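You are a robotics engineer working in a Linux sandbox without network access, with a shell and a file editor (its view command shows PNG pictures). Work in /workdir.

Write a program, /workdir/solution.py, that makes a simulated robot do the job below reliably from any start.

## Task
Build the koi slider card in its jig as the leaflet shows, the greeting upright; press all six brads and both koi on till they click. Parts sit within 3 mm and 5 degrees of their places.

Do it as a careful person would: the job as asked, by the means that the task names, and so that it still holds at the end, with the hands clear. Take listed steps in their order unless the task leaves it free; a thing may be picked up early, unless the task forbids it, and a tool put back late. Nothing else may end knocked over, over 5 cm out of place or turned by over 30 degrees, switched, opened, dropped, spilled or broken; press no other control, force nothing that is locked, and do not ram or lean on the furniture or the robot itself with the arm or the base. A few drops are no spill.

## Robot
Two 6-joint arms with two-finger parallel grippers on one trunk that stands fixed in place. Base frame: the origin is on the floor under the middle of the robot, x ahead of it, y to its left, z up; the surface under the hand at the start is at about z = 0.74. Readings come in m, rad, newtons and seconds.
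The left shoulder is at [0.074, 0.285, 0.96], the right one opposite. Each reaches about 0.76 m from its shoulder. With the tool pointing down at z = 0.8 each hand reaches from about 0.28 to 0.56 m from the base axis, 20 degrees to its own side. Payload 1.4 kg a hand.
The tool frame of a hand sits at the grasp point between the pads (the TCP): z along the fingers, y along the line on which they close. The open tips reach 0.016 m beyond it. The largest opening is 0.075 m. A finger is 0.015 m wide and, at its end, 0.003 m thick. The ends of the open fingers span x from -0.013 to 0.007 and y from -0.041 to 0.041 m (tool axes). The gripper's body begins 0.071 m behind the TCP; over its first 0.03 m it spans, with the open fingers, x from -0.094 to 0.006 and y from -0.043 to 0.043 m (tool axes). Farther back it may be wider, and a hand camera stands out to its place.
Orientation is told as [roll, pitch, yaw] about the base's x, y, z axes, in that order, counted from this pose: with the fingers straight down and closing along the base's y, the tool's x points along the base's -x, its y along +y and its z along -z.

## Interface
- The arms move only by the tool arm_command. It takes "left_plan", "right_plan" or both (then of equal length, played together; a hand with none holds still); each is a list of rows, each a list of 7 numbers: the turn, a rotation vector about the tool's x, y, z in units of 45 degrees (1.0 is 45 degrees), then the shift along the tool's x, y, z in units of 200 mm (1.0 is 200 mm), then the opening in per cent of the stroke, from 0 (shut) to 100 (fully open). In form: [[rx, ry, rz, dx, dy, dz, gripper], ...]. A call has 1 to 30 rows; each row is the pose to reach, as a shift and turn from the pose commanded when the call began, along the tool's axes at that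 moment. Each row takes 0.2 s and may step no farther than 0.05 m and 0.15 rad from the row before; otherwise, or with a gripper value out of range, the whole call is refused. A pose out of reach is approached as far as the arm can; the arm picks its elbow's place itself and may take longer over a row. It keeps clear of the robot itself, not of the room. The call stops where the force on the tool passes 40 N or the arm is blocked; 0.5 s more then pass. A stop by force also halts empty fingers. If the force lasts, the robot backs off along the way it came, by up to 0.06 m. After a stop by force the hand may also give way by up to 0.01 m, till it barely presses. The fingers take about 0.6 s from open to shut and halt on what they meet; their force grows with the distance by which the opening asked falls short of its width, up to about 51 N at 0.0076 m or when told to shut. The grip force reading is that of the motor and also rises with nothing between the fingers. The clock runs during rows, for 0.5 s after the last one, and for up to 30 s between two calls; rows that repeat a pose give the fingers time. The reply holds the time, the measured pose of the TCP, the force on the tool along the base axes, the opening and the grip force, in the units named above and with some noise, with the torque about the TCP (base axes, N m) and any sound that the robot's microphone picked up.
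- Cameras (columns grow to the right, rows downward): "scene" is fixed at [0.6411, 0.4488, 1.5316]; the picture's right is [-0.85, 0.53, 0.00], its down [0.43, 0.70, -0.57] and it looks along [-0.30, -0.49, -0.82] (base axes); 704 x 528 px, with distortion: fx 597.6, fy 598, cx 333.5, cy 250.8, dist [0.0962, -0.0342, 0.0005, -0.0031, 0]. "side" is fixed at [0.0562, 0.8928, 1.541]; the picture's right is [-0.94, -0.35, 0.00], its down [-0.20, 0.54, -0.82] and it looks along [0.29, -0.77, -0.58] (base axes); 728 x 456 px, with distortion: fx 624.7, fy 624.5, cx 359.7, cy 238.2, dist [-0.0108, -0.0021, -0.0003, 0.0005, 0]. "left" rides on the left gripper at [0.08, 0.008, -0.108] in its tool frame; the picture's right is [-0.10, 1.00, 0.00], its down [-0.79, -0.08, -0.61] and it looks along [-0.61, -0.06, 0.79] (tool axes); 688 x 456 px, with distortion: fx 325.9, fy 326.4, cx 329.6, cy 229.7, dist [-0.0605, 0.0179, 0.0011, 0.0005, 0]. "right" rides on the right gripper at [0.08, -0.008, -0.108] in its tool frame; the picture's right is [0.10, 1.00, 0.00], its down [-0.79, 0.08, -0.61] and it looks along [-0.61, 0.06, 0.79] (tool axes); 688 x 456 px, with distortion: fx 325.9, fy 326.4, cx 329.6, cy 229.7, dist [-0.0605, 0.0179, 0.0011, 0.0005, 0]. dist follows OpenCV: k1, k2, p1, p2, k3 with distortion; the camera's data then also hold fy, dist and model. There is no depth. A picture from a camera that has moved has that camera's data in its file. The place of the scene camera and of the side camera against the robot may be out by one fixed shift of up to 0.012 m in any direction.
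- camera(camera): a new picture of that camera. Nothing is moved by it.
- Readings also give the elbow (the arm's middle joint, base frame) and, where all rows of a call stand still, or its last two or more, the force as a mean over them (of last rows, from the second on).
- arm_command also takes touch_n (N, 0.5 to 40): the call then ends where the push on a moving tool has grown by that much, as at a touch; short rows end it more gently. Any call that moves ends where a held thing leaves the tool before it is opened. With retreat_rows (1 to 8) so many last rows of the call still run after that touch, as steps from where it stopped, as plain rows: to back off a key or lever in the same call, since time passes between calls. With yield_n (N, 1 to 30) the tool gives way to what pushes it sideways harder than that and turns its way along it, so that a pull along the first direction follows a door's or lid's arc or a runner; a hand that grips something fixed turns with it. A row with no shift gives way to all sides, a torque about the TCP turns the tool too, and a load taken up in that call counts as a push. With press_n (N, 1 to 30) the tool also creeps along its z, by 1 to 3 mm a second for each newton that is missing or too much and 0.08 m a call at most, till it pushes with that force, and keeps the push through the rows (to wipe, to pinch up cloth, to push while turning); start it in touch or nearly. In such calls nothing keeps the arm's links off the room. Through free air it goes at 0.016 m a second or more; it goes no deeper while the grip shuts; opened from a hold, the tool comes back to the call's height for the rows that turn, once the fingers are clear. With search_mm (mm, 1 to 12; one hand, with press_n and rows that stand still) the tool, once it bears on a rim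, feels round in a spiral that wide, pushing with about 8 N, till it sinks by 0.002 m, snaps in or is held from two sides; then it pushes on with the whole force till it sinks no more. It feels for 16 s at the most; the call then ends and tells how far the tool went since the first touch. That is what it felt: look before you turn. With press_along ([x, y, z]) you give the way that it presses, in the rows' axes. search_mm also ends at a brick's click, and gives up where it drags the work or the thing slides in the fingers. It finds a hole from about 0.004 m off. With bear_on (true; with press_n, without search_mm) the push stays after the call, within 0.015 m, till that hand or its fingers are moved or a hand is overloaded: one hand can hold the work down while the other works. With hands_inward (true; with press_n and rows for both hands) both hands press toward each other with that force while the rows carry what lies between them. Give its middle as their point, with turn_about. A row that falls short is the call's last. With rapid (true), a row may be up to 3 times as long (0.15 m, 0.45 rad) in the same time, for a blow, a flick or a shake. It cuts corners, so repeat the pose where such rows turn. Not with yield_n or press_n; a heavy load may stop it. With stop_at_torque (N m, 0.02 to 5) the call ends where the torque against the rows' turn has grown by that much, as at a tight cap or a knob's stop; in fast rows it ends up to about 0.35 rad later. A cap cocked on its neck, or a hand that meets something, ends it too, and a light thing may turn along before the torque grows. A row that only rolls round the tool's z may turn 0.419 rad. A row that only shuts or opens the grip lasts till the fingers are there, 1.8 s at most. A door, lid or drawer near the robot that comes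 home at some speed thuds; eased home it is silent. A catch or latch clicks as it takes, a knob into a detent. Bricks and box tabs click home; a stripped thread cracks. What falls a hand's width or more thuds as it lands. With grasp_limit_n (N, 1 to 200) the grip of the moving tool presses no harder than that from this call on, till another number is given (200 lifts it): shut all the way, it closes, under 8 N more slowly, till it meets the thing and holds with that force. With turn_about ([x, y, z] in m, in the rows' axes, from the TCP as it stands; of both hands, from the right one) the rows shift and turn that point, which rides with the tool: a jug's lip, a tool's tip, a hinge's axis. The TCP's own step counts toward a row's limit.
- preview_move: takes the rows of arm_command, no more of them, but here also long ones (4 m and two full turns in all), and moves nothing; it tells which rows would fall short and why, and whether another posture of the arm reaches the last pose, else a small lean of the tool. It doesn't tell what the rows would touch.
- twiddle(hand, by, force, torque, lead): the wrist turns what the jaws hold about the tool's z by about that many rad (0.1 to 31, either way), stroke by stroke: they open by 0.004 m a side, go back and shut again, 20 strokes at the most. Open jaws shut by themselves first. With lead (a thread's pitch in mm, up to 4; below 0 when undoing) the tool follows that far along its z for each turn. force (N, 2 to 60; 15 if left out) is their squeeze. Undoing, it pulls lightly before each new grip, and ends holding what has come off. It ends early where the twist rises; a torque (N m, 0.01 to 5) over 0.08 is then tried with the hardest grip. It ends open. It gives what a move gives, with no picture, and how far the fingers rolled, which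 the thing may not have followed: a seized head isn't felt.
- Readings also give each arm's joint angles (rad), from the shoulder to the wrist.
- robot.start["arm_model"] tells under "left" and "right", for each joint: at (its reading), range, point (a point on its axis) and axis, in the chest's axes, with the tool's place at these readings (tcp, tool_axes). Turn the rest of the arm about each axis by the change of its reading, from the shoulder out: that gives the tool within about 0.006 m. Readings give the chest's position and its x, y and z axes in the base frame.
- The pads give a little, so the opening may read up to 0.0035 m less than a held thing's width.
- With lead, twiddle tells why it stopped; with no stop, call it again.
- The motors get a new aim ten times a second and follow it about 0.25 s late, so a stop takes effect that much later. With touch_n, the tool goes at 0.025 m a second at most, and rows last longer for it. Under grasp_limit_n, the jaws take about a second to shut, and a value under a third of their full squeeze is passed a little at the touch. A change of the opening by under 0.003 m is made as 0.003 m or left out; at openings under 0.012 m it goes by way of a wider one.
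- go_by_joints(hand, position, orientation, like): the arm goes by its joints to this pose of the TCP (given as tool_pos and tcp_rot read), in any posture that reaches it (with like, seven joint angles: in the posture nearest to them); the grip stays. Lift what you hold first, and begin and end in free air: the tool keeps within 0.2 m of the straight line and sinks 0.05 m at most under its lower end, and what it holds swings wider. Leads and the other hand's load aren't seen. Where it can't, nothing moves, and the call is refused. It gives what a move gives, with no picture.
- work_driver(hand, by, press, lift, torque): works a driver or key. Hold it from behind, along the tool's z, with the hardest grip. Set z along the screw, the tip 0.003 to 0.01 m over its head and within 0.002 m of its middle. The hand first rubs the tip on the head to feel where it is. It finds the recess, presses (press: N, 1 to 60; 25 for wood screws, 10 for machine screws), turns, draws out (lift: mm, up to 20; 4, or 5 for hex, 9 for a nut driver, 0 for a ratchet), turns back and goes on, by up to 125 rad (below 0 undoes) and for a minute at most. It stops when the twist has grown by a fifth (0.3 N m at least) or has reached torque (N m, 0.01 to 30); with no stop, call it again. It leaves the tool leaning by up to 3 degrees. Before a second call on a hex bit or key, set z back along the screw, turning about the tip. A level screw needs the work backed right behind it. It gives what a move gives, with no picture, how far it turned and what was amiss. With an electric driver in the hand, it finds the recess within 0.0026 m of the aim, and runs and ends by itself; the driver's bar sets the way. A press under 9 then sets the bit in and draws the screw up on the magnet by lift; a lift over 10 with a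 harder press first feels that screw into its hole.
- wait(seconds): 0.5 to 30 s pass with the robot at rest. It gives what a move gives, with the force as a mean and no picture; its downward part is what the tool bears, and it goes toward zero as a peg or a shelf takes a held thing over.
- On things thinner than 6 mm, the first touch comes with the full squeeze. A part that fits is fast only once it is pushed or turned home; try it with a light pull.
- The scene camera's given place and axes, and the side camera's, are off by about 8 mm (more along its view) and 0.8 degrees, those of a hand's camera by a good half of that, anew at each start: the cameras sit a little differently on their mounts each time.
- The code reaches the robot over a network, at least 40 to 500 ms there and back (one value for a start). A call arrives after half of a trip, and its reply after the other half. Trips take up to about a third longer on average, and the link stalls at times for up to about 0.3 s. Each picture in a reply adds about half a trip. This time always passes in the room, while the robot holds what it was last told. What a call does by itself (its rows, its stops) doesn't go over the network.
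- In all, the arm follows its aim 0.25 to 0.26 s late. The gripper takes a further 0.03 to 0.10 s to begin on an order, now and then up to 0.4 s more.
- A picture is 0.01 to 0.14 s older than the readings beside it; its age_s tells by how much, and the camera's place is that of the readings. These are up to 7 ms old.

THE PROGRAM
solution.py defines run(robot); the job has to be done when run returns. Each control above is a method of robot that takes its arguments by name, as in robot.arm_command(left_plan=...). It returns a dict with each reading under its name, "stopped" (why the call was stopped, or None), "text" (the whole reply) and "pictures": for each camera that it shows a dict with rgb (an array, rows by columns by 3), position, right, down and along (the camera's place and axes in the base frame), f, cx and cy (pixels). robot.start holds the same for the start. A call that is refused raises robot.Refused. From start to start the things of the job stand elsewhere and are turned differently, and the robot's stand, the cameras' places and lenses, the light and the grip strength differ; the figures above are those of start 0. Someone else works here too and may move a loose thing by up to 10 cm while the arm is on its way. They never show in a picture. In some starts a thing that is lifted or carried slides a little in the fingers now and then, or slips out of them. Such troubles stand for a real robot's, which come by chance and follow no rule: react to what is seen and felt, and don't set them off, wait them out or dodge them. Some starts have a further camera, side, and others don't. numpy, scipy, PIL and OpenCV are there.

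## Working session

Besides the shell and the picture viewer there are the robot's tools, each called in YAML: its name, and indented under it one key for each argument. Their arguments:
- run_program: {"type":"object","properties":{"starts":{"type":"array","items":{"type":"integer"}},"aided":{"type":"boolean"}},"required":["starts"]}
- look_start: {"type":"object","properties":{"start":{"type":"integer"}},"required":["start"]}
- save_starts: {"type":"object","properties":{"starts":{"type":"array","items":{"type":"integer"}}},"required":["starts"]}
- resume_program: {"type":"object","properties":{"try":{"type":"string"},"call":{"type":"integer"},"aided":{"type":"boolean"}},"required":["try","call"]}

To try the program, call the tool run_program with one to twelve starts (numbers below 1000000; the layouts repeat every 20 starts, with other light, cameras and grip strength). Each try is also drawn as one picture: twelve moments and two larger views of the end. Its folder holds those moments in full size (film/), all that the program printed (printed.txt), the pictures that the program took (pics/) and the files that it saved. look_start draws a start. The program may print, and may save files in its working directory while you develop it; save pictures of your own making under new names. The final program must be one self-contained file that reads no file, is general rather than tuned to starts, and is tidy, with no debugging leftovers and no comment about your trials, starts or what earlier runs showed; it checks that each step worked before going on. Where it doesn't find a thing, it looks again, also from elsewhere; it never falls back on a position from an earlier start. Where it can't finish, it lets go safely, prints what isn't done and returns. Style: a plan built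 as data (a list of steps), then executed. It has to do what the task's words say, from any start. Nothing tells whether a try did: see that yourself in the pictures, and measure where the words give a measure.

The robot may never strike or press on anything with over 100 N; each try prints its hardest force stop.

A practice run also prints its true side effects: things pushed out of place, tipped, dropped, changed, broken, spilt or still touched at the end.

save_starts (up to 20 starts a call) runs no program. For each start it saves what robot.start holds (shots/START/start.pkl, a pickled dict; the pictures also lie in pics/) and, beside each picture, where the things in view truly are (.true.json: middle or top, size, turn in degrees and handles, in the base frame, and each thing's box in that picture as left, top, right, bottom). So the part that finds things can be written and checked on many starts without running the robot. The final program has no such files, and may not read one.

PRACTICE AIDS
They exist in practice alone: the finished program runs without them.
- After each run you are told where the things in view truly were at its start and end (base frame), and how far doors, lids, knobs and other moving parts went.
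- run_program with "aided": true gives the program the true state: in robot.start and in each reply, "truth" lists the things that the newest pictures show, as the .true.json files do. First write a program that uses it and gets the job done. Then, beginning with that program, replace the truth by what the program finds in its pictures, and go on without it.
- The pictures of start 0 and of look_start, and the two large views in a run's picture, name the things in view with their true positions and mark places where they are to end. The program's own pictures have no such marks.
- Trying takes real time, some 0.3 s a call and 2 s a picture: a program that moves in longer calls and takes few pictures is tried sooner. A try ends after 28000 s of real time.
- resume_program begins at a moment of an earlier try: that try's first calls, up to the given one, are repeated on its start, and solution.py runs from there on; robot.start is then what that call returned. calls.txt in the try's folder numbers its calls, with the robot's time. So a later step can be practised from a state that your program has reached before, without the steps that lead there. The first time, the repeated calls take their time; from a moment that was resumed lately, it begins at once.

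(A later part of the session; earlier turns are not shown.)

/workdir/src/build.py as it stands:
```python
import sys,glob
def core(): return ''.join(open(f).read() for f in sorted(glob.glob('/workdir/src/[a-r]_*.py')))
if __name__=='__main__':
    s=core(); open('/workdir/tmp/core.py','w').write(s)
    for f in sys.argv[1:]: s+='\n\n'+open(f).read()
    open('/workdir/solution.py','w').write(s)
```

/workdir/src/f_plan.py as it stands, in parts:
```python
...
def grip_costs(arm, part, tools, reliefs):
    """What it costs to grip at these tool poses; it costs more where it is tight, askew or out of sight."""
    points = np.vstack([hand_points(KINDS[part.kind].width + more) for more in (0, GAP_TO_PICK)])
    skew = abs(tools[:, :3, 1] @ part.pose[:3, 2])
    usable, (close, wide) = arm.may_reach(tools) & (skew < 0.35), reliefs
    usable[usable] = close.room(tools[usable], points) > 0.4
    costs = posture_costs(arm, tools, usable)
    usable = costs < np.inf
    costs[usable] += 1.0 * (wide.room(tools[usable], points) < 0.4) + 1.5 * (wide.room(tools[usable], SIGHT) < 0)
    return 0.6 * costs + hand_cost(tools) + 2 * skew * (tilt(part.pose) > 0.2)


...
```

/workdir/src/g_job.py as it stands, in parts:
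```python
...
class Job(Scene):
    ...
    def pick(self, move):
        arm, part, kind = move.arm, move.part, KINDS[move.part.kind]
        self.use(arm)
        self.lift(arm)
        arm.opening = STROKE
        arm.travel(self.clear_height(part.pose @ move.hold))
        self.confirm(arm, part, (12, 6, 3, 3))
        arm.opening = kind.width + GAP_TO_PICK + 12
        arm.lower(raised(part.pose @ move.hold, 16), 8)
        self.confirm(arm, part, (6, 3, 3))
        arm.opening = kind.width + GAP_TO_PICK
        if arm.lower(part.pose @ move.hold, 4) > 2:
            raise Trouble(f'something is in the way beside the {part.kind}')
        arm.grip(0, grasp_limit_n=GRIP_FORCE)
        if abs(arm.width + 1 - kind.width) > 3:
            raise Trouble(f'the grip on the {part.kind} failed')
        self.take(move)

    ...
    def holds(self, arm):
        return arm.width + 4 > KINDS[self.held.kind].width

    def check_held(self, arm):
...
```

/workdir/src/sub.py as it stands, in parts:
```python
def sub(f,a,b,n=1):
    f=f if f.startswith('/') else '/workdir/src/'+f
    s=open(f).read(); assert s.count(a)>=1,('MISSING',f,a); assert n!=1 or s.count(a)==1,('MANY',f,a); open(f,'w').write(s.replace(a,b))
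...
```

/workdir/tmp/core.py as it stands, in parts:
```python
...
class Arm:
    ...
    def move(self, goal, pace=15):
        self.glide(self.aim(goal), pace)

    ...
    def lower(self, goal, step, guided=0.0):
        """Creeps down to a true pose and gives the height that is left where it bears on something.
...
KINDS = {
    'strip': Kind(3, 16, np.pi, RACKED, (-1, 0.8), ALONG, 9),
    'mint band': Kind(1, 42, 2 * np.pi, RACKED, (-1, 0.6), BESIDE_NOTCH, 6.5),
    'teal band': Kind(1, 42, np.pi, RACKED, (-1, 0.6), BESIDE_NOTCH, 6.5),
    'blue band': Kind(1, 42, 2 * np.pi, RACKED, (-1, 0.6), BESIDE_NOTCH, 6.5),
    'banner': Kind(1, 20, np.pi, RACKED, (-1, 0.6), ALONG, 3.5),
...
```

```bash
cd /workdir/src; cat d_arm.py
```

```text
# ---------------------------------------------------------------- arms

DOWN = np.diag([-1.0, 1.0, -1.0, 1.0])


class Trouble(Exception):
    """A step did not go as planned."""


def tool_pose(place, yaw=0.0, lean=0.0, roll=0.0):
    """Fingers down; lean turns about their closing line (camera down if above 0), roll across it."""
    return frame(place, (0, 0, yaw)) @ frame(vector=(roll, 0, 0)) @ frame(vector=(0, -lean, 0)) @ DOWN


class Arm:
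    """One arm: learns from its camera where its tool truly is, and moves the tool there."""
    # How far the arm may differ from its model: joint zeros, sag under load, stand, tool mount.
    FAULTS = np.r_[[0.03] * 6, [0.01] * 6, 25, 25, 8, 0.03, 0.03, 0.05, [2] * 3, [0.01] * 3]
    SCATTER = spread([0.4] * 3, [0.0018] * 3)
    LINK_WEIGHTS = np.array([0, 12, 10, 4.5, 4, 7]) / 1000
    STIFFNESS = np.array([80, 80, 80, 10, 10, 10]) * 1000
    STRAIGHTEST = 0.60           # an elbow that is stretched further may flip over
    EASY_BEND = 0.9              # one that is bent less than this may fall short of its aim

    def __init__(self, robot, side, arms):
        self.robot, self.side, self.sign, self.reply = robot, side, 1 if side == 'left' else -1, robot.start
        self.arms, model = arms, robot.start['arm_model'][side]
        chest = frame(np.array(robot.start['chest position']) * 1000,
                      Rotation.from_matrix(np.array(robot.start['chest axes']).T).as_rotvec())
        self.joints = [i for i, (low, high) in enumerate(model['range']) if high > low]
        self.zero, self.limits, axes, points = (
            np.array(model[key])[self.joints] for key in ('at', 'range', 'axis', 'point'))
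        self.limits = self.limits + (0.03, -0.03)
        self.limits[2, 0] = self.STRAIGHTEST
        self.axes = axes / norm(axes, axis=1)[:, None] @ chest[:3, :3].T
        self.points = put(chest, points * 1000)
        self.tool_at_zero = chest @ frame(np.array(model['tcp']) * 1000,
                                          Rotation.from_matrix(np.array(model['tool_axes']).T).as_rotvec())
        self.stand, self.local = frame((0, 0, -TABLE_HEIGHT - BOARD_THICK)), np.eye(4)
        self.faults, self.fault_doubt, self.records = np.zeros(24), np.eye(24), []
        self.nominal_eye = inv(self.reading) @ View(robot.start['pictures'][side]).pose
        self.eye, self.eyes = self.nominal_eye, []
        self.command, self.adrift, self.opening = self.reading, False, self.width
        self.clicked, self.failures = False, []

    # Readings

    @property
    def reading(self):
        return frame(np.array(self.reply[self.side + '_tool_pos']) * 1000,
                     Rotation.from_euler('xyz', self.reply[self.side + '_tcp_rot']).as_rotvec()) @ DOWN

    @property
    def width(self):
        return self.reply[self.side + '_width'] * 1000

    @property
    def push(self):
        return self.reply[self.side + '_force'][2]

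    @property
    def angles(self):
        rough = np.array(self.reply[self.side + '_joint angles'])[self.joints]
        return self.solve(self.reading[None], rough, self.nominal, margin=-1)[0][0]

    @property
    def tool(self):
        return self.true(self.angles[None])[0][0]

    @property
    def base(self):
        stand = (self.faults * self.FAULTS)[12:18]
        return frame(stand[:3], stand[3:]) @ self.stand

    @property
    def heading(self):
        """The turn about the vertical that takes the board's y to the line on which the fingers close."""
        x, y = self.tool[:2, 1]
        return turn((0, 0, np.arctan2(-x, y)))

    def across(self, doubt):
        axes = np.kron(np.eye(2), self.heading)
        return axes @ doubt @ axes.T

    def ledge(self):
        left, right = (arm.base for arm in self.arms)
        return Thing('ledge', LEDGE, moved(left, gap(left, right) / 2))

    def parking(self, sign):
        """Where the left (1) or the right (-1) hand waits: over its end of the board, if that is beside the shoulder."""
        aside = sign * put(inv(self.stand), (0, 380 * sign, 0))[1]
        return self.stand @ tool_pose((230, np.clip(aside, 300, 440) * sign, TABLE_HEIGHT + 250))

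    def hand(self):
        return Thing('hand', fingers(self.width) + BODY, self.tool)

    # Kinematics, each for a batch of postures

    def nominal(self, angles):
        """The tool's pose and the joints' axes and points, as the robot reckons them."""
        pose, axes, points = np.eye(4), [], []
        for axis, point, angle in zip(self.axes, self.points, (angles - self.zero).T):
            link = np.tile(np.eye(4), (len(angles), 1, 1))
            link[:, :3, :3] = turn(angle[:, None] * axis)
            link[:, :3, 3] = point - link[:, :3, :3] @ point
            pose = pose @ link
            axes.append(pose[:, :3, :3] @ axis)
            points.append(pose[:, :3, :3] @ point + pose[:, :3, 3])
        return pose @ self.tool_at_zero, np.stack(axes, 1), np.stack(points, 1)

    def modelled(self, angles, faults):
        """The same in the board's frame, for an arm with these faults."""
        zeros, sag, stand, mount = (faults * self.FAULTS).reshape(4, 6)
        tool, axes, points = self.nominal(angles)
        middles = (points + np.concatenate([points[:, 1:], tool[:, None, :3, 3]], 1)) / 2
        levers = np.cross(middles[:, None] - points[:, :, None], (0, 0, -1))
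        loads = np.einsum('njkc,njc,jk->nj', levers, axes, np.triu(np.ones((6, 6))) * self.LINK_WEIGHTS)
        tool, axes, points = self.nominal(angles + zeros + sag * loads)
        stand = frame(stand[:3], stand[3:]) @ self.stand
        return stand @ tool @ frame(mount[:3], mount[3:]), axes @ stand[:3, :3].T, put(stand, points)

    def true(self, angles):
        tool, axes, points = self.modelled(angles, self.faults)
        return self.local @ tool, axes, points

    def solve(self, goals, start, model, margin=0.0):
        """The joint angles for these tool poses, and which of the poses they reach."""
        angles, scale = np.broadcast_to(start, (len(goals), 6)), np.array([1, 1, 1, 200, 200, 200])
        low, high = self.limits[:, 0] + margin, self.limits[:, 1] - margin
        for _ in range(25):
            tool, axes, points = model(angles)
            error = gap(tool, goals) * scale
            slope = np.concatenate([np.cross(axes, tool[:, None, :3, 3] - points), axes], 2) * scale
            for _ in range(2):
                step = np.linalg.solve(slope @ slope.transpose(0, 2, 1) + 10 * np.eye(6), slope @ error[..., None])[..., 0]
                slope[(angles <= low) & (step < 0) | (angles >= high) & (step > 0)] = 0
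            before, angles = angles, np.clip(
                angles + step / np.maximum(1, np.abs(step).max(1, keepdims=True) / 0.3), low, high)
            if np.abs(angles - before).max() < 1e-5:
                break
        return angles, norm(error, axis=1) < 0.1

    def leeway(self, tools):
        """How far the gripper's body and fingertips stay ahead of what the robot keeps clear round its trunk."""
        ahead = (inv(self.base) @ tools)[:, 0]
        return np.minimum(ahead @ (-32, 0, -136, 1) - 15 * abs(ahead[:, 1]) - 235,
                          ahead @ (12, 0, 15, 1) - 45 * abs(ahead[:, 1]) - 155)

    def may_reach(self, tools):
        """A quick test that rules out tool poses: too tilted, too far, or too near the robot or its other hand."""
        shoulder = put(self.base, (*self.points[0, :2], self.points[1, 2]))
        other = self.parking(-self.sign)[:2, 3]
        usable = ((tools[:, 2, 2] < -0.5) & (abs(tools[:, 2, 1]) < 0.35) & (self.leeway(tools) > -35)
                  & (norm(tools[:, :3] @ (-44, 0, -240, 1) - shoulder, axis=1) < 550)
                  & (norm(tools[:, :2] @ (0, 0, -130, 1) - other, axis=1) > 230))
        usable[usable] = self.overlap(tools[usable]) == 0
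        return usable

    def overlap(self, tools):
        """How far the hand would have to move away from the robot to keep a safe distance from the ledge."""
        local = inv(self.ledge().pose) @ tools
        x, z = (local[..., i, :3] @ OPEN_HAND.T + local[..., i, 3:] for i in (0, 2))
        return ((LEDGE_FRONT + 8 - x) * ((LEDGE_Z[0] - 3 < z) & (z < LEDGE_Z[1] + 3))).max(-1).clip(0)

    def off_ledge(self, tools, least=0.0):
        tools = np.array(tools)
        tools[..., :3, 3] += np.maximum(self.overlap(tools), least)[..., None] * self.stand[:3, 0]
        return tools

    def postures(self, goals, margin=0.06):
        """Elbow-up joint angles for true tool poses, and which of the poses are in reach."""
        goals = np.asarray(goals)
        local = inv(self.stand) @ goals
        away = local[:, :3, 3] - self.points[0]
        bearing = np.arctan2(away[:, 1], away[:, 0])
        roll = (bearing - np.arctan2(local[:, 0, 1] * -1, local[:, 1, 1]) + np.pi) % (2 * np.pi) - np.pi
        start = np.tile([0, 0.7, 1.3, 0.9, np.pi / 2, 0], (len(goals), 1))
        start[:, [0, 5]] = np.c_[bearing, np.clip(roll, -2, 2)] * np.sign(self.axes[0, 2])
        return self.solve(goals, start, self.true, margin)

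    # Learning from pictures

    def camera_slopes(self, angles):
        cameras = self.modelled(angles, self.faults)[0] @ self.eye
        slopes = [gap(cameras, self.modelled(angles, self.faults + nudge)[0] @ self.eye) / 1e-3
                  for nudge in np.eye(24) * 1e-3]
        return cameras, np.stack(slopes, 2)

    def camera_doubt(self):
        slope = self.camera_slopes(self.angles[None])[1][0]
        return slope @ self.fault_doubt @ slope.T + self.SCATTER

    def learn(self, fit):
        """Refits the arm's faults to all camera poses found so far, the given one included."""
        weight = fit.information @ inv(np.eye(6) + self.SCATTER @ fit.information)
        self.records.append((self.angles, fit.pose, weight))
        angles, found, weights = map(np.array, zip(*self.records))
        for _ in range(3 if len(self.records) < 8 else 1):
            cameras, slopes = self.camera_slopes(angles)
            errors = gap(cameras, found)
            misfit = np.einsum('ni,nij,nj->n', errors, weights, errors)
            trust = np.where(np.arange(len(errors)) < len(errors) - 1, 1 / (1 + misfit / 30), 1)
            weighted = slopes.transpose(0, 2, 1) @ weights * trust[:, None, None]
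            self.fault_doubt = inv((weighted @ slopes).sum(0) + np.eye(24))
            self.faults = self.faults + self.fault_doubt @ (np.einsum('nij,nj->i', weighted, errors) - self.faults)
        self.local = fit.pose @ inv(self.modelled(angles[-1:], self.faults)[0][0] @ self.eye)

    def picture(self):
        view = View(self.robot.camera(camera=self.side)['pictures'][self.side])
        view.pose = self.tool @ self.eye
        return view

    def sight_fingers(self, view):
        """Refines the camera's place on the hand from the outline of the open fingers."""
        hand, nominal = self.hand(), self.tool @ self.nominal_eye
        tips = Thing('tips', hand.solids[:10], hand.pose)
        hand.solids = hand.solids[10:]
        fit = view.fit([tips, hand], [tips], view, spread([4.5] * 3, [0.005] * 3), (25, 15, 8, 4, 3), nominal)
        if fit.seen > 80 and fit.support > 0.6:
            self.eyes.append(gap(self.nominal_eye, inv(hand.pose) @ fit.pose))
            self.eye = moved(self.nominal_eye, np.median(self.eyes, 0))
        view.pose = hand.pose @ self.eye

    # Moving

    def play(self, poses, **options):
        """Sends nominal tool poses as rows; a call that is cut short is trouble."""
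        for first in range(0, len(poses), 30):
            steps = gap(np.eye(4), inv(self.command) @ np.array(poses[first:first + 30]))
            rows = [[*(step[3:] / (np.pi / 4)), *(step[:3] / 200), 100 * min(self.opening / STROKE, 1)]
                    for step in steps]
            try:
                self.reply = self.robot.arm_command(**{self.side + '_plan': np.array(rows).tolist()}, **options)
            except self.robot.Refused as refusal:
                raise Trouble(f'a move was refused ({refusal})') from None
            self.clicked |= any(sound in str(self.reply.get('heard')) for sound in ('snap', 'click'))
            self.command = poses[first:first + 30][-1]
            if self.reply['stopped'] or 'out of reach' in self.reply['text']:
                self.command, self.adrift = self.reading, True
                raise Trouble(f"the {self.side} arm was stopped ({self.reply['stopped'] or 'out of reach'})")

    def glide(self, end, pace, still=1):
        """Shifts the command straight to a nominal pose, by pace mm a row."""
        step = gap(self.command, end)
        count = int(max(norm(step[:3]) / pace, norm(step[3:]) / 0.12)) + 1
        self.play([moved(self.command, step * (i + 1) / count) for i in range(count)] + [end] * still)

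    def aim(self, goal):
        """The nominal pose at which the tool is truly at the goal."""
        angles, reached = self.solve(self.off_ledge([goal]), self.angles, self.true)
        if not reached.all():
            raise Trouble(f"out of the {self.side} arm's reach")
        return self.nominal(angles)[0][0]

    def move(self, goal, pace=15):
        self.glide(self.aim(goal), pace)

    def travel(self, goal):
        """Takes the tool to a true pose by way of the joints; its height and tilt change evenly."""
        self.local = np.eye(4)
        (last,), reached = self.postures([goal], 0)
        if not reached.all():
            raise Trouble(f"out of the {self.side} arm's reach")
        share = np.linspace(0, 1, 41)
        angles = self.angles + share[:, None] * (last - self.angles)
        poses = self.true(angles)[0]
        poses[:, 2, 3] = np.interp(share, (0, 1), poses[[0, -1], 2, 3])
        up = poses[0, 2, :3] + share[:, None] * (poses[-1, 2, :3] - poses[0, 2, :3])
        up = np.einsum('nij,nj->ni', poses[:, :3, :3], up / norm(up, axis=1)[:, None])
        poses[:, :3, :3] = turn(np.cross(up, (0, 0, 1))) @ poses[:, :3, :3]
        leeway = self.leeway(poses)
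        wanted = np.minimum(np.minimum(leeway[0] + 200 * share, leeway[-1] + 200 * (1 - share)), 10)
        poses = self.off_ledge(poses, wanted - leeway)
        bend = np.minimum(np.minimum(angles[0, 2] + 2 * share, last[2] + 2 * (1 - share)), 0.8)
        angles = self.solve(poses, angles, self.true, np.outer(bend - self.STRAIGHTEST, np.eye(6)[2]))[0]
        poses = self.nominal(angles)[0]
        steps = gap(poses[:-1], poses[1:])
        rows = np.r_[0, np.cumsum(np.max([norm(steps[:, :3], axis=1) / 40, norm(steps[:, 3:], axis=1) / 0.135,
                                          np.abs(np.diff(angles[:, :3], axis=0)).max(1) / 0.12 + 1e-6], 0))]
        speeds = np.minimum(np.arange(rows[-1] + 2, 0, -1) / 3, 1)
        share, known = np.interp(np.cumsum(speeds) / speeds.sum() * rows[-1], rows, share), share
        offset = gap(poses[0], self.command)
        poses = self.nominal(np.array([np.interp(share, known, joint) for joint in angles.T]).T)[0]
        poses = [moved(pose, (1 - part) * offset) for pose, part in zip(poses, share)]
        self.play(poses + poses[-1:] * 2)

    def lower(self, goal, step, guided=0.0):
        """Creeps down to a true pose and gives the height that is left where it bears on something.

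        It never turns back, so the joints' friction stays the same. It steers out the lag
        except over the last guided mm, where pins lead the way.
        """
        free, before = 0.0, np.inf
        while True:
            miss, lag = gap(self.tool, goal), gap(self.command, self.reading)[2]
            height = -miss[2]
            if before - height > 1.5:
                free = max(min(lag, 12), 0)
            if height < 0.7 or lag > max(12, free + 7) or lag > max(6, free + 2) and self.push > 4.5:
                return height
            miss *= (0.7, 0.7, 0, 0.5, 0.5, 0.7) if height > guided else np.zeros(6)
            miss[2], before = -np.clip(height, 1.2, step), height
            self.glide(moved(self.command, gap(self.reading, self.aim(moved(self.tool, miss)))), 4.5, still=2)

    def press(self, point, force):
        """Bears straight down at a point: each joint aims as far ahead as its share of the force asks."""
        angles = self.angles
        _, axes, points = self.true(angles[None])
        torques = -force * np.cross(axes[0], point - points[0])[:, 2]
        self.glide(self.nominal((angles + torques / self.STIFFNESS)[None])[0][0], 8)

    def relax(self):
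        self.glide(self.reading, 8)

    def grip(self, opening, **options):
        self.opening = opening
        self.play([self.command], **options)
```

```bash
cd /workdir/src; cat e_scene.py
```

```text
# ---------------------------------------------------------------- finding things

@dataclass(frozen=True)
class Kind:
    count: int
    width: float                 # across which it is gripped
    turns: float                 # the turn after which it looks the same; 0 if round
    heights: tuple               # at which it may lie
    tips: tuple                  # how far over its underside the fingertips may end, best first
    offsets: tuple = (0,)        # where along its length it may be gripped
    drop: float = 0.0            # how far over its seat it may be let go

    @property
    def long(self):
        return len(self.offsets) > 1


LOW, RACKED = (0, -BOARD_THICK), (RAIL_TOP, 0, -BOARD_THICK)
ALONG, BESIDE_NOTCH = (0, -22, 22, -32, 32, -45, 45, -60, 60), (-29, 29, -45, 45, -60, 60)
KINDS = {
    'strip': Kind(3, 16, np.pi, RACKED, (-1, 0.8), ALONG, 9),
    'mint band': Kind(1, 42, 2 * np.pi, RACKED, (-1, 0.6), BESIDE_NOTCH, 6.5),
    'teal band': Kind(1, 42, np.pi, RACKED, (-1, 0.6), BESIDE_NOTCH, 6.5),
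    'blue band': Kind(1, 42, 2 * np.pi, RACKED, (-1, 0.6), BESIDE_NOTCH, 6.5),
    'banner': Kind(1, 20, np.pi, RACKED, (-1, 0.6), ALONG, 3.5),
    'lily pad': Kind(2, 33.6, 0, RACKED, (-1, 0.6), drop=3.5),
    'koi': Kind(2, 23.6, 2 * np.pi, (8,) + LOW, (5,), (-4,)),
    'slider': Kind(2, 10, 0, LOW, (7,)),
    'brad': Kind(6, 14, 0, LOW, (2.2, 3.7, 5)),
}
WORK_AREA = ((BOARD_X[0] - 120, LEAFLET_FOOT), (BOARD_Y[0] - 120, BOARD_Y[1] + 120))
BRAD_MIDDLE = (0, 0, 4.5)
# A brad stands, lies on its head, lies on its side or leans on an edge; each with how unlikely that is.
BRAD_RESTS = [(np.eye(3), 0), (turn((np.pi, 0, 0)), 3)] + [
    (turn((0, 0, yaw)) @ turn((slant, 0, 0)), odds)
    for slant, odds in ((np.pi / 2, 4), (0.7, 8)) for yaw in np.radians(np.arange(0, 360, 10))]
LEVEL = spread(20, 20, 0.3, 0.002, 0.002, 0.3)
# Tool poses from which the left hand looks the board over: x, y, z, yaw, lean. The right mirrors them.
SURVEY = [(-60, 60, 190, 0, 0), (-130, 230, 170, 0, 0.2), (-40, 320, 130, 0, -0.25),
          (-40, 260, 150, 1.57, 0), (-40, 110, 130, 1.57, 0.3), (0, 20, 70, 1.57, -0.3),
          (-40, 90, 130, -1.57, -0.3), (0, -20, 70, -1.57, 0.3), (-150, 60, 70, -0.8, 0), (20, 60, 70, 0, -0.4)]


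def lay_brad(outlines, heights, relief):
    """The misfit and the pose of the resting brad that suits these outlines best."""
    turns, odds = map(np.array, zip(*BRAD_RESTS))
    corners, found = turns @ SHAPES['brad'][0][0].T, []
    slope = np.vstack([weights @ normals for normals, _, weights in outlines])
    misses = np.vstack([weights @ (offsets - (normals @ corners).max(2)).T for normals, offsets, weights in outlines])
    for height in heights:
        z = height - corners[:, 2].min(1)
        rest = misses - slope[:, 2:] * z
        xy = np.linalg.lstsq(slope[:, :2], rest, rcond=None)[0]
        under = relief.at((xy.T + (turns @ BRAD_MIDDLE)[:, :2])[:, None] + ring(4)) - height
        borne = (np.abs(under).min(1) < 1.5) & (under.max(1) < 2.5)
        misfit = ((slope[:, :2] @ xy - rest) ** 2).sum(0) / len(outlines) + odds + 20 * ~borne
        k = misfit.argmin()
        found.append((misfit[k], frame((*xy[:, k], z[k]), Rotation.from_matrix(turns[k]).as_rotvec())))
    return min(found, key=lambda option: option[0])


class Scene:
    """What lies where on the board, as the hands' cameras have shown it."""

    def __init__(self, robot):
        self.robot = robot
        self.arms = []
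        self.arms += [Arm(robot, side, self.arms) for side in ('left', 'right')]
        self.jig = Thing('jig', jig(), np.eye(4))
        self.loose, self.built = [], []
        self.held, self.in_hand, self.working, self.lost = None, None, None, None

    @property
    def things(self):
        return [self.jig] + self.built + self.loose

    def park(self, arm):
        self.rise(arm, 110)
        arm.travel(arm.parking(arm.sign))

    def rise(self, arm, height):
        """Lifts the tool straight up to this height, or as near to it as the arm reaches.

        After a stop the robot's aim is known only once the hand hangs free again.
        """
        tool = arm.tool
        goals = np.array([raised(tool, lift) for lift in np.arange(height - tool[2, 3], 2, -10)])
        if len(goals):
            reached = arm.solve(goals, arm.angles, arm.true)[1]
            if reached.any():
                arm.move(goals[reached][0])
        if arm.adrift:
            arm.play([arm.command] * 3)
            arm.command, arm.adrift = arm.reading, False
            self.rise(arm, height)

    def use(self, arm):
        if self.working not in (arm, None):
            self.park(self.working)
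        self.working = arm

    def find_board(self):
        """Finds the card roughly; if the first pictures miss it, again with the arms drawn in."""
        pictures = self.robot.start['pictures']
        for _ in range(3):
            hits = []
            for picture in pictures.values():
                view = View(picture)
                view.pose = self.arms[0].stand @ view.pose
                hits.append(view.find_card(((50, 950), (-650, 650)), np.radians(np.arange(-40, 41, 4))))
            score, pose = max(hits, key=lambda hit: hit[0])
            located = score > 0.6
            for arm in self.arms:
                if located:
                    arm.stand = inv(pose) @ arm.stand
                self.park(arm)
            if located:
                return
            pictures = {name: self.robot.camera(camera=name)['pictures'][name] for name in pictures}
        raise Trouble('the base card is not in sight')

    def look(self, arm, landmarks=()):
        """Takes a picture with the hand's camera and finds that camera's pose from what is fixed and the landmarks."""
        view = arm.picture()
        if arm.width > STROKE - 1 and len(arm.eyes) < 9:
            arm.sight_fingers(view)
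        view.hide(arm.hand())
        view.hide(arm.ledge())
        expected, doubt = view.pose, arm.camera_doubt()
        if not arm.records:
            score, pose = view.find_card(((-220, 220), (-220, 220)), np.radians(np.arange(-12, 13, 2)))
            if score < 0.45:
                return None
            view.pose = inv(pose) @ view.pose
        self.follow_hand(arm)
        view.balance(self.things)
        unsure, first, fixed = 8 * np.sqrt(np.trace(doubt[:3, :3])), view.pose, [self.jig, *self.built, *landmarks]
        fit = view.fit(self.things, fixed, view, doubt, [reach for reach in (25, 15, 9, 5) if reach < unsure] + [4, 3], expected)
        if fit.support < 0.65:
            view.pose = first
            wider = view.fit(self.things, fixed, view, 6 * doubt, (20, 12, 7, 4, 3), expected)
            fit = wider if wider.support > fit.support + 0.15 else fit
        view.pose = fit.pose
        if fit.seen > 30 and fit.support > 0.5:
            arm.learn(fit)
        elif unsure > 20 or fit.seen > 100 and fit.support < 0.35:
            return None
        else:
            view.pose = expected
        self.follow_hand(arm)
        return view

    def follow_hand(self, arm):
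        if self.held:
            self.held.pose = arm.tool @ self.in_hand

    def others(self, part):
        return [thing for thing in self.things if thing is not part]

    def fit_part(self, view, part, doubt, reaches):
        if not KINDS[part.kind].turns:
            doubt = doubt * np.outer(*[(1, 1, 1, 0.1, 0.1, 0.001)] * 2)
        return view.fit(self.others(part) + [part], [part], part, doubt, reaches)

    def measure(self, view, part, relief):
        """Fits a level part to the picture at each height where something bears it; keeps the best."""
        start, best = part.pose, Fit(part.pose, np.zeros((6, 6)), 0, 0.0)
        footprint = np.linspace(0, 0.8, 25)[:, None, None] * put(inv(start), part.corners())
        ray = put(start, (0, 0, 3)) - view.pose[:3, 3]
        heights = {*KINDS[part.kind].heights, round(float(relief.at(put(start, footprint)).max()))}
        for height in sorted(heights, key=lambda height: abs(height - start[2, 3])):
            part.pose = moved(start, ray * (height - start[2, 3]) / ray[2])
            fit = self.fit_part(view, part, LEVEL, (12, 6, 3, 3))
            under = relief.at(put(part.pose, footprint))
            borne = np.abs(under - height).min() < 2.5 and under.max() < height + 2.5
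            if not borne:
                fit.support *= 0.7
            if fit.support * fit.seen / (fit.seen + 5) >= best.support * best.seen / (best.seen + 5) * 1.05:
                best = fit
            if borne and fit.support > 0.9:
                break
        part.pose = best.pose
        if part.kind == 'banner' and self.sure(best) and view.reading_way(part.pose) < -0.05:
            part.pose = part.pose @ frame(vector=(0, 0, np.pi))
        return best

    @staticmethod
    def sure(fit):
        return (fit.seen >= 25 and fit.support > 0.65
                and np.linalg.eigvalsh(inv(inv(fit.information + inv(LEVEL))[:2, :2]))[0] > 2)

    def missing(self):
        kinds = [thing.kind for thing in self.things]
        return [name for name, kind in KINDS.items() if kinds.count(name) < kind.count]

    def update(self, view):
        """Measures the loose parts anew, forgets those that are gone and adds those not known yet."""
        self.update_brads(view)
        for part in [part for part in self.loose if part.kind != 'brad' and part is not self.held]:
            seen, before = len(view.edges(self.things, [part])[0]), part.pose
            if seen >= max(25, 0.5 * part.seen):
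                fit = self.measure(view, part, Relief(self.others(part)))
                if self.sure(fit):
                    part.seen = fit.seen
                else:
                    part.pose = before
                    if fit.support < 0.4 and seen >= 35:
                        self.loose.remove(part)
        for name in self.missing():
            if name != 'brad':
                self.discover(view, name)

    def update_brads(self, view):
        """Gives each outline of a brad to the known brad that it suits, or to a new one."""
        brads = [part for part in self.loose if part.kind == 'brad' and part is not self.held]
        rest = [thing for thing in self.things if thing not in brads]
        relief, sighted, pinned = Relief(rest), [], [part for part in self.built if part.kind == 'brad']
        for place, outline in view.brads(rest):
            near = [brad for brad in brads if norm(brad.pose[:2, 3] - place[:2]) < 30 and brad not in sighted]
            heights = {*LOW, *relief.at(place + np.c_[ring(8), np.zeros(24)]).clip(None, 13)}
            options = [(*lay_brad(brad.outlines[-7:] + [outline], heights, relief), brad) for brad in near]
            misfit, pose, brad = min(options, key=lambda option: option[0], default=(np.inf, None, None))
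            if misfit > 45:
                (misfit, pose), brad = lay_brad([outline], heights, relief), Thing('brad', SHAPES['brad'], None)
            inside = all(low < at < high for at, (low, high) in zip(pose[:2, 3], WORK_AREA))
            if misfit < 45 and inside and all(norm(gap(other.pose, pose)[:2]) > 9 for other in sighted + pinned):
                brad.pose = pose
                brad.outlines.append(outline)
                sighted.append(brad)
        for brad in sighted:
            if brad not in brads:
                self.loose = [part for part in self.loose if part in sighted or part not in brads
                              or norm(gap(part.pose, brad.pose)[:2]) > 11] + [brad]

    def discover(self, view, name):
        kind = KINDS[name]
        grain, step = (2.5, 5) if kind.long else (1.5, 15)
        yaws = np.arange(-kind.turns / 2, kind.turns / 2 + 0.01, np.radians(step))
        for pose in view.spot(SHAPES[name], self.things, kind.heights[0], WORK_AREA, yaws, grain):
            part = Thing(name, SHAPES[name], pose)
            fit = self.measure(view, part, Relief(self.things))
            before_robot = put(inv(self.arms[0].base), part.corners())[:, 0].min() > LEDGE_FRONT
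            if self.sure(fit) and before_robot and name in self.missing() and not any(
                    other.kind == name and norm(view.project(other.pose[:3, 3]) - view.project(part.pose[:3, 3])) < 14
                    for other in self.things):
                part.seen = fit.seen
                self.loose.append(part)

    def viewpoint(self, arm, x, y, z, yaw, lean):
        """The survey's pose, drawn in towards the shoulder as far as the arm needs."""
        pose = tool_pose((x, y * arm.sign, z), yaw * arm.sign, lean)
        inward = (put(arm.stand, arm.points[0] + (230, 0, 0)) - pose[:3, 3]) * (1, 1, 0)
        goals = [moved(pose, inward * share) for share in np.linspace(0, 1, 11)]
        angles, reached = arm.postures(goals)
        reached &= angles[:, 2] > Arm.EASY_BEND
        return goals[reached.argmax()] if reached.any() else None

    def views_of(self, point):
        """Yields pictures of a point from up to three sides."""
        yaws = np.radians(np.arange(-180, 180, 30))
        relief, choices = Relief(self.things + [self.arms[0].ledge()], 5), []
        for arm, lean in itertools.product(self.arms, (0, -0.5, 0.5)):
            tools = aloft([tool_pose(point, yaw, lean) for yaw in yaws], OPEN_HAND, 60)
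            tools[:, :2, 3] -= tools[:, :2, 2] * ((tools[:, 2, 3] - point[2]) / -tools[:, 2, 2])[:, None]
            costs = posture_costs(arm, tools, relief.room(tools, np.vstack([OPEN_HAND, SIGHT])) > 3)
            choices += [(cost + 2 * (arm is not self.working), yaw, arm, tool)
                        for cost, yaw, tool in zip(costs, yaws, tools) if cost < np.inf]
        for _ in range(3):
            if choices:
                _, yaw, arm, tool = min(choices, key=lambda choice: choice[0])
                choices = [choice for choice in choices if choice[2] is arm and choice[3] is not tool]
                choices = [(cost + 2 * max(np.cos(other - yaw), 0), other, arm, tool) for cost, other, _, tool in choices]
                self.use(arm)
                self.rise(arm, 60)
                arm.opening = STROKE
                arm.travel(tool)
                view = self.look(arm)
                if view:
                    yield view

    def look_around(self, point):
        for view in self.views_of(point):
            self.update(view)

    def survey(self, sought=None):
        """Looks the whole board over, or only till no part of the sought kind is missing."""
        for arm in sorted(self.arms, key=lambda arm: arm is not self.working):
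            self.use(arm)
            self.rise(arm, 70)
            arm.opening = STROKE
            for station in SURVEY:
                goal = self.viewpoint(arm, *station)
                if goal is not None:
                    arm.travel(goal)
                    view = self.look(arm)
                    if view and len(arm.records) > 1:
                        self.update(view)
                        if sought and sought not in self.missing():
                            return
```

```bash
cd /workdir/src; cat > /tmp/e1.py <<'E'
from sub import *
sub('f_plan.py',"""    skew = abs(tools[:, :3, 1] @ part.pose[:3, 2])
""","""    skew = abs(np.sin(2 * np.arccos((tools[:, :3, 1] @ part.pose[:3, 2]).clip(-1, 1)))) / 2
""")
sub('g_job.py',"""        if arm.lower(part.pose @ move.hold, 4) > 2:
""","""        if arm.lower(part.pose @ move.hold, 4) > (5 if part.kind == 'brad' else 2):
""")
sub('g_job.py',"""        if abs(arm.width + 1 - kind.width) > 3:
""","""        if not -5.5 < arm.width - kind.width < 2:
""")
sub('g_job.py',"""        return arm.width + 4 > KINDS[self.held.kind].width
""","""        return arm.width > 0.6 * KINDS[self.held.kind].width
""")
E
PYTHONPATH=. python3 /tmp/e1.py; python3 build.py; cat ../tmp/dev.py ../tmp/x_job.py; cd ../tmp; OMP_NUM_THREADS=1 python3 plantest.py '[18]'
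```

```text
import pickle, time, os, builtins
np.set_printoptions(precision=2,suppress=True,linewidth=170)
LOG=[]; T0=time.time()
def log(*a):
    LOG.append('%3d '%REC.n+' '.join(str(x) for x in a))
class Recorder:
    def __init__(s,robot):
        s.r=robot; s.start=robot.start; s.Refused=robot.Refused; s.calls=[]; s.n=0; s.truth=robot.start.get('truth')
    def __getattr__(s,name):
        def f(**kw):
            s.n+=1; rep=getattr(s.r,name)(**kw)
            lite=dict(rep)
            if 'pictures' in rep: lite['pictures']={k:{a:b for a,b in v.items() if a!='rgb'} for k,v in rep['pictures'].items()}
            if rep.get('truth'): s.truth=rep['truth']
            s.calls.append((name,kw,lite))
            extra=[l for l in rep['text'].split('\n') if not l.startswith(('left_','right_','time','chest','left joints','right joints','head pan'))]
            if name!='camera' and extra: log('   >>',' | '.join(extra)[:300])
            return rep
        return f
def fs(v): return '['+' '.join('%g'%(x+0) for x in np.round(v,1))+']'
def f6(d): return fs(np.asarray(d)*([1,1,1,1e3,1e3,1e3] if len(d)==6 else 1))
def p6(T): return fs(np.r_[T[:3,3],np.degrees(Rotation.from_matrix(T[:3,:3]).as_euler('xyz'))])
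_learn=Arm.learn
def learn(self,fit):
    before=self.modelled(self.angles[None],self.faults)[0][0]; b2=self.tool; _learn(self,fit)
    log('cam',self.side,'seen',fit.seen,'sup %.2f'%fit.support,'model err',f6(gap(before,self.tool)),'local err',f6(gap(b2,self.tool)[:3]))
Arm.learn=learn
_run=globals().get('run')
def dev(robot,body):
    global REC
    REC=Recorder(robot)
    try: body(REC)
    except Exception:
        import traceback; log(traceback.format_exc()); print('EXC',traceback.format_exc()[-300:])
    finally:
        log('cpu %.0f real %.0f'%(time.process_time(),time.time()-T0))
        if not type(robot).__name__=='Replay':
            pickle.dump(({k:v for k,v in robot.start.items()},REC.calls),open('rec.pkl','wb')); open('log.txt','w').write('\n'.join(LOG)+'\n')
OFF=None
def tru(part):
    if not REC.truth: return ''
    global OFF
    if OFF is None:
        c=[t for t in REC.start['truth'] if 'banner' in t['name']] or None
        if c is None: return ''
        OFF=np.array(c[0]['centre'])*1000-(-160,245,11.5)
    key={'strip':'strip','mint band':'mint','teal band':'teal','blue band':'blue'}.get(part.kind,part.kind)
    c=part.corners(); loc=put(inv(part.pose),c); mid=put(part.pose,(loc.min(0)+loc.max(0))/2)
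    ts=[t for t in REC.truth if key in t['name']]
    if not ts: return ''
    t=min(ts,key=lambda t:norm(np.array(t['centre'])*1000-OFF-mid)); d=np.array(t['centre'])*1000-OFF-mid
    return '' if norm(d)>30 else 'TRUE-est %s %s'%(f6(d),'y%.0f t%.0f'%(t.get('yaw',0),t.get('tilt',0)))
def wrap(cls,name,after,before=None):
    f=getattr(cls,name)
    def g(self,*a,**k):
        b=before(self,*a,**k) if before else None
        r=f(self,*a,**k); after(self,r,b,*a,**k); return r
    setattr(cls,name,g)
DEPTH=[0]
def _b(self,*a,**k): DEPTH[0]+=1
def _a(self,r,b,view): DEPTH[0]-=1; log('  update missing',self.missing())
wrap(Scene,'update',_a,_b)
def _a(self,r,b,part,step): DEPTH[0]-=1; log('  located',r,part.kind,p6(part.pose),tru(part))
wrap(Job,'locate',_a,_b)
def _a(self,r,b,view,part,doubt,reaches):
    if not DEPTH[0]: log('  fit',part.kind,'seen',r.seen,'sup %.2f'%r.support,p6(part.pose),'moved',f6(gap(b,part.pose)),tru(part))
wrap(Scene,'fit_part',_a,lambda s,v,p,d,r:p.pose)
wrap(Arm,'lower',lambda s,r,b,g,*a,**k:log('  lower left %.1f'%r,'calls',REC.n-b,'miss',f6(gap(s.tool,g)),'lag %.1f'%gap(s.command,s.reading)[2],'Fz',s.push),lambda *a,**k:REC.n)
wrap(Arm,'press',lambda s,r,b,p,f:log('  press',f,'F',s.reply[s.side+'_force'],'tool',p6(s.tool@DOWN),'w %.1f'%s.width))
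wrap(Arm,'grip',lambda s,r,b,o,**k:log('  grip',o,'width %.1f'%s.width,'force',s.reply[s.side+'_grasp_force']))
_cm=next_move
def next_move(scene,parts,seats,*a,**k):
    t=time.process_time(); m=_cm(scene,parts,seats,*a,**k)
    if m is None: log('=== no move',parts[0].kind)
    else: log('===',m.part.kind,m.arm.side,'at',p6(m.part.pose),'final' if m.final else 'RELAY','cost %.2f'%m.cost,'grip',p6(m.part.pose@m.hold@DOWN),'seat',p6(m.seat),'release',p6(m.seat@m.hold@DOWN),'%.1fs'%(time.process_time()-t))
    return m
_init=Job.__init__
def _i(self,robot):
    global S
    S=self; _init(self,robot)
Job.__init__=_i
def _a(s,r,b,*a):
    for t in s.loose if not a else []: log('   known',t.kind,p6(t.pose),t.seen,tru(t))
wrap(Scene,'survey',_a)
STATES={}
class _P(pickle.Pickler):
    def persistent_id(s,o):
        if isinstance(o,Recorder): return 'robot'
        if isinstance(o,type) and o.__name__ in('Job','Arm','Thing','Move'): return o.__name__
    def reducer_override(s,o):
        if type(o).__name__ in('Job','Arm','Thing','Move'): return (copyreg._reconstructor,(type(o),object,None),o.__dict__)
        return NotImplemented
class _U(pickle.Unpickler):
    def persistent_load(s,p): return REC if p=='robot' else globals()[p]
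import io,copyreg,zlib,base64
def _b(self,step):
    keep=[a.reply for a in self.arms]
    for a in self.arms: a.reply={k:v for k,v in a.reply.items() if k not in('pictures','truth')}
    b=io.BytesIO(); _P(b).dump((self,OFF)); STATES[PLAN.index(step)]=(REC.n,b.getvalue()); log('##### step',PLAN.index(step),step.kind,step.where)
    for a,r in zip(self.arms,keep): a.reply=r
    if type(REC.r).__name__!='Replay': pickle.dump(STATES,open('states.pkl','wb'))
wrap(Job,'do',lambda *a:None,_b)
def resumed(robot):
    global S,OFF
    S,OFF=_U(io.BytesIO(zlib.decompress(base64.b64decode(BLOB)))).load()
    for t in S.things[1:]: t.solids=SHAPES[t.kind]
    pass
    for step in PLAN[FIRST:LAST]:
        if not S.do(step): print('not done',step); break
_print=print
def print(*a): log('PRINT',*a)
_run=run
def run(robot): dev(robot,resumed if 'BLOB' in globals() else _run)

18 15s striR c0.6 y-21 l-0 r0 e195/98 | striR c0.5 y-21 l-0 r0 e170/130 | striR c0.5 y-21 l-0 r0 e139/155 | slidR c0.0 y1 l0 r-0/l-0 r0 e184/96 | slidR c0.0 y1 l0 r-0/l-0 r0 e114/119 | mintL c1.1 y33 l20 r0 e191/90 | tealL c0.9 y30 l10 r-0/l10 r0 e222/97 | blueL c0.8 y28 l-0 r-0/l0 r0 e136/98 | lilyR c0.5 y-3 l-10 r0 e234/96 | lilyR c0.2 y0 l0 r0/l-0 r-0 e235/97 | bradL c0.2 y-1 l-0 r0 e121/96 | bradR c0.1 y1 l-0 r0 e128/96 | bradR c0.1 y0 l-0 r0 e137/96 | bradR c0.1 y2 l-10 r0 e124/109 | bradL c0.8 y2 l-10 r0 e250/100 | bradL>(-37,133 t90) c1.9 y12 l-10 r-0 e220/113 | bradL>(-35,140 t28) c1.0 y-11 l25 r-5/l-37 r0 e161/149 | bradR c0.2 y-1 l-0 r0 e94/159 | koiR c0.1 y-3 l0 r0/l-0 r0 e220/105 | koiR c0.1 y-3 l-0 r0/l-0 r-0 e227/134
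```

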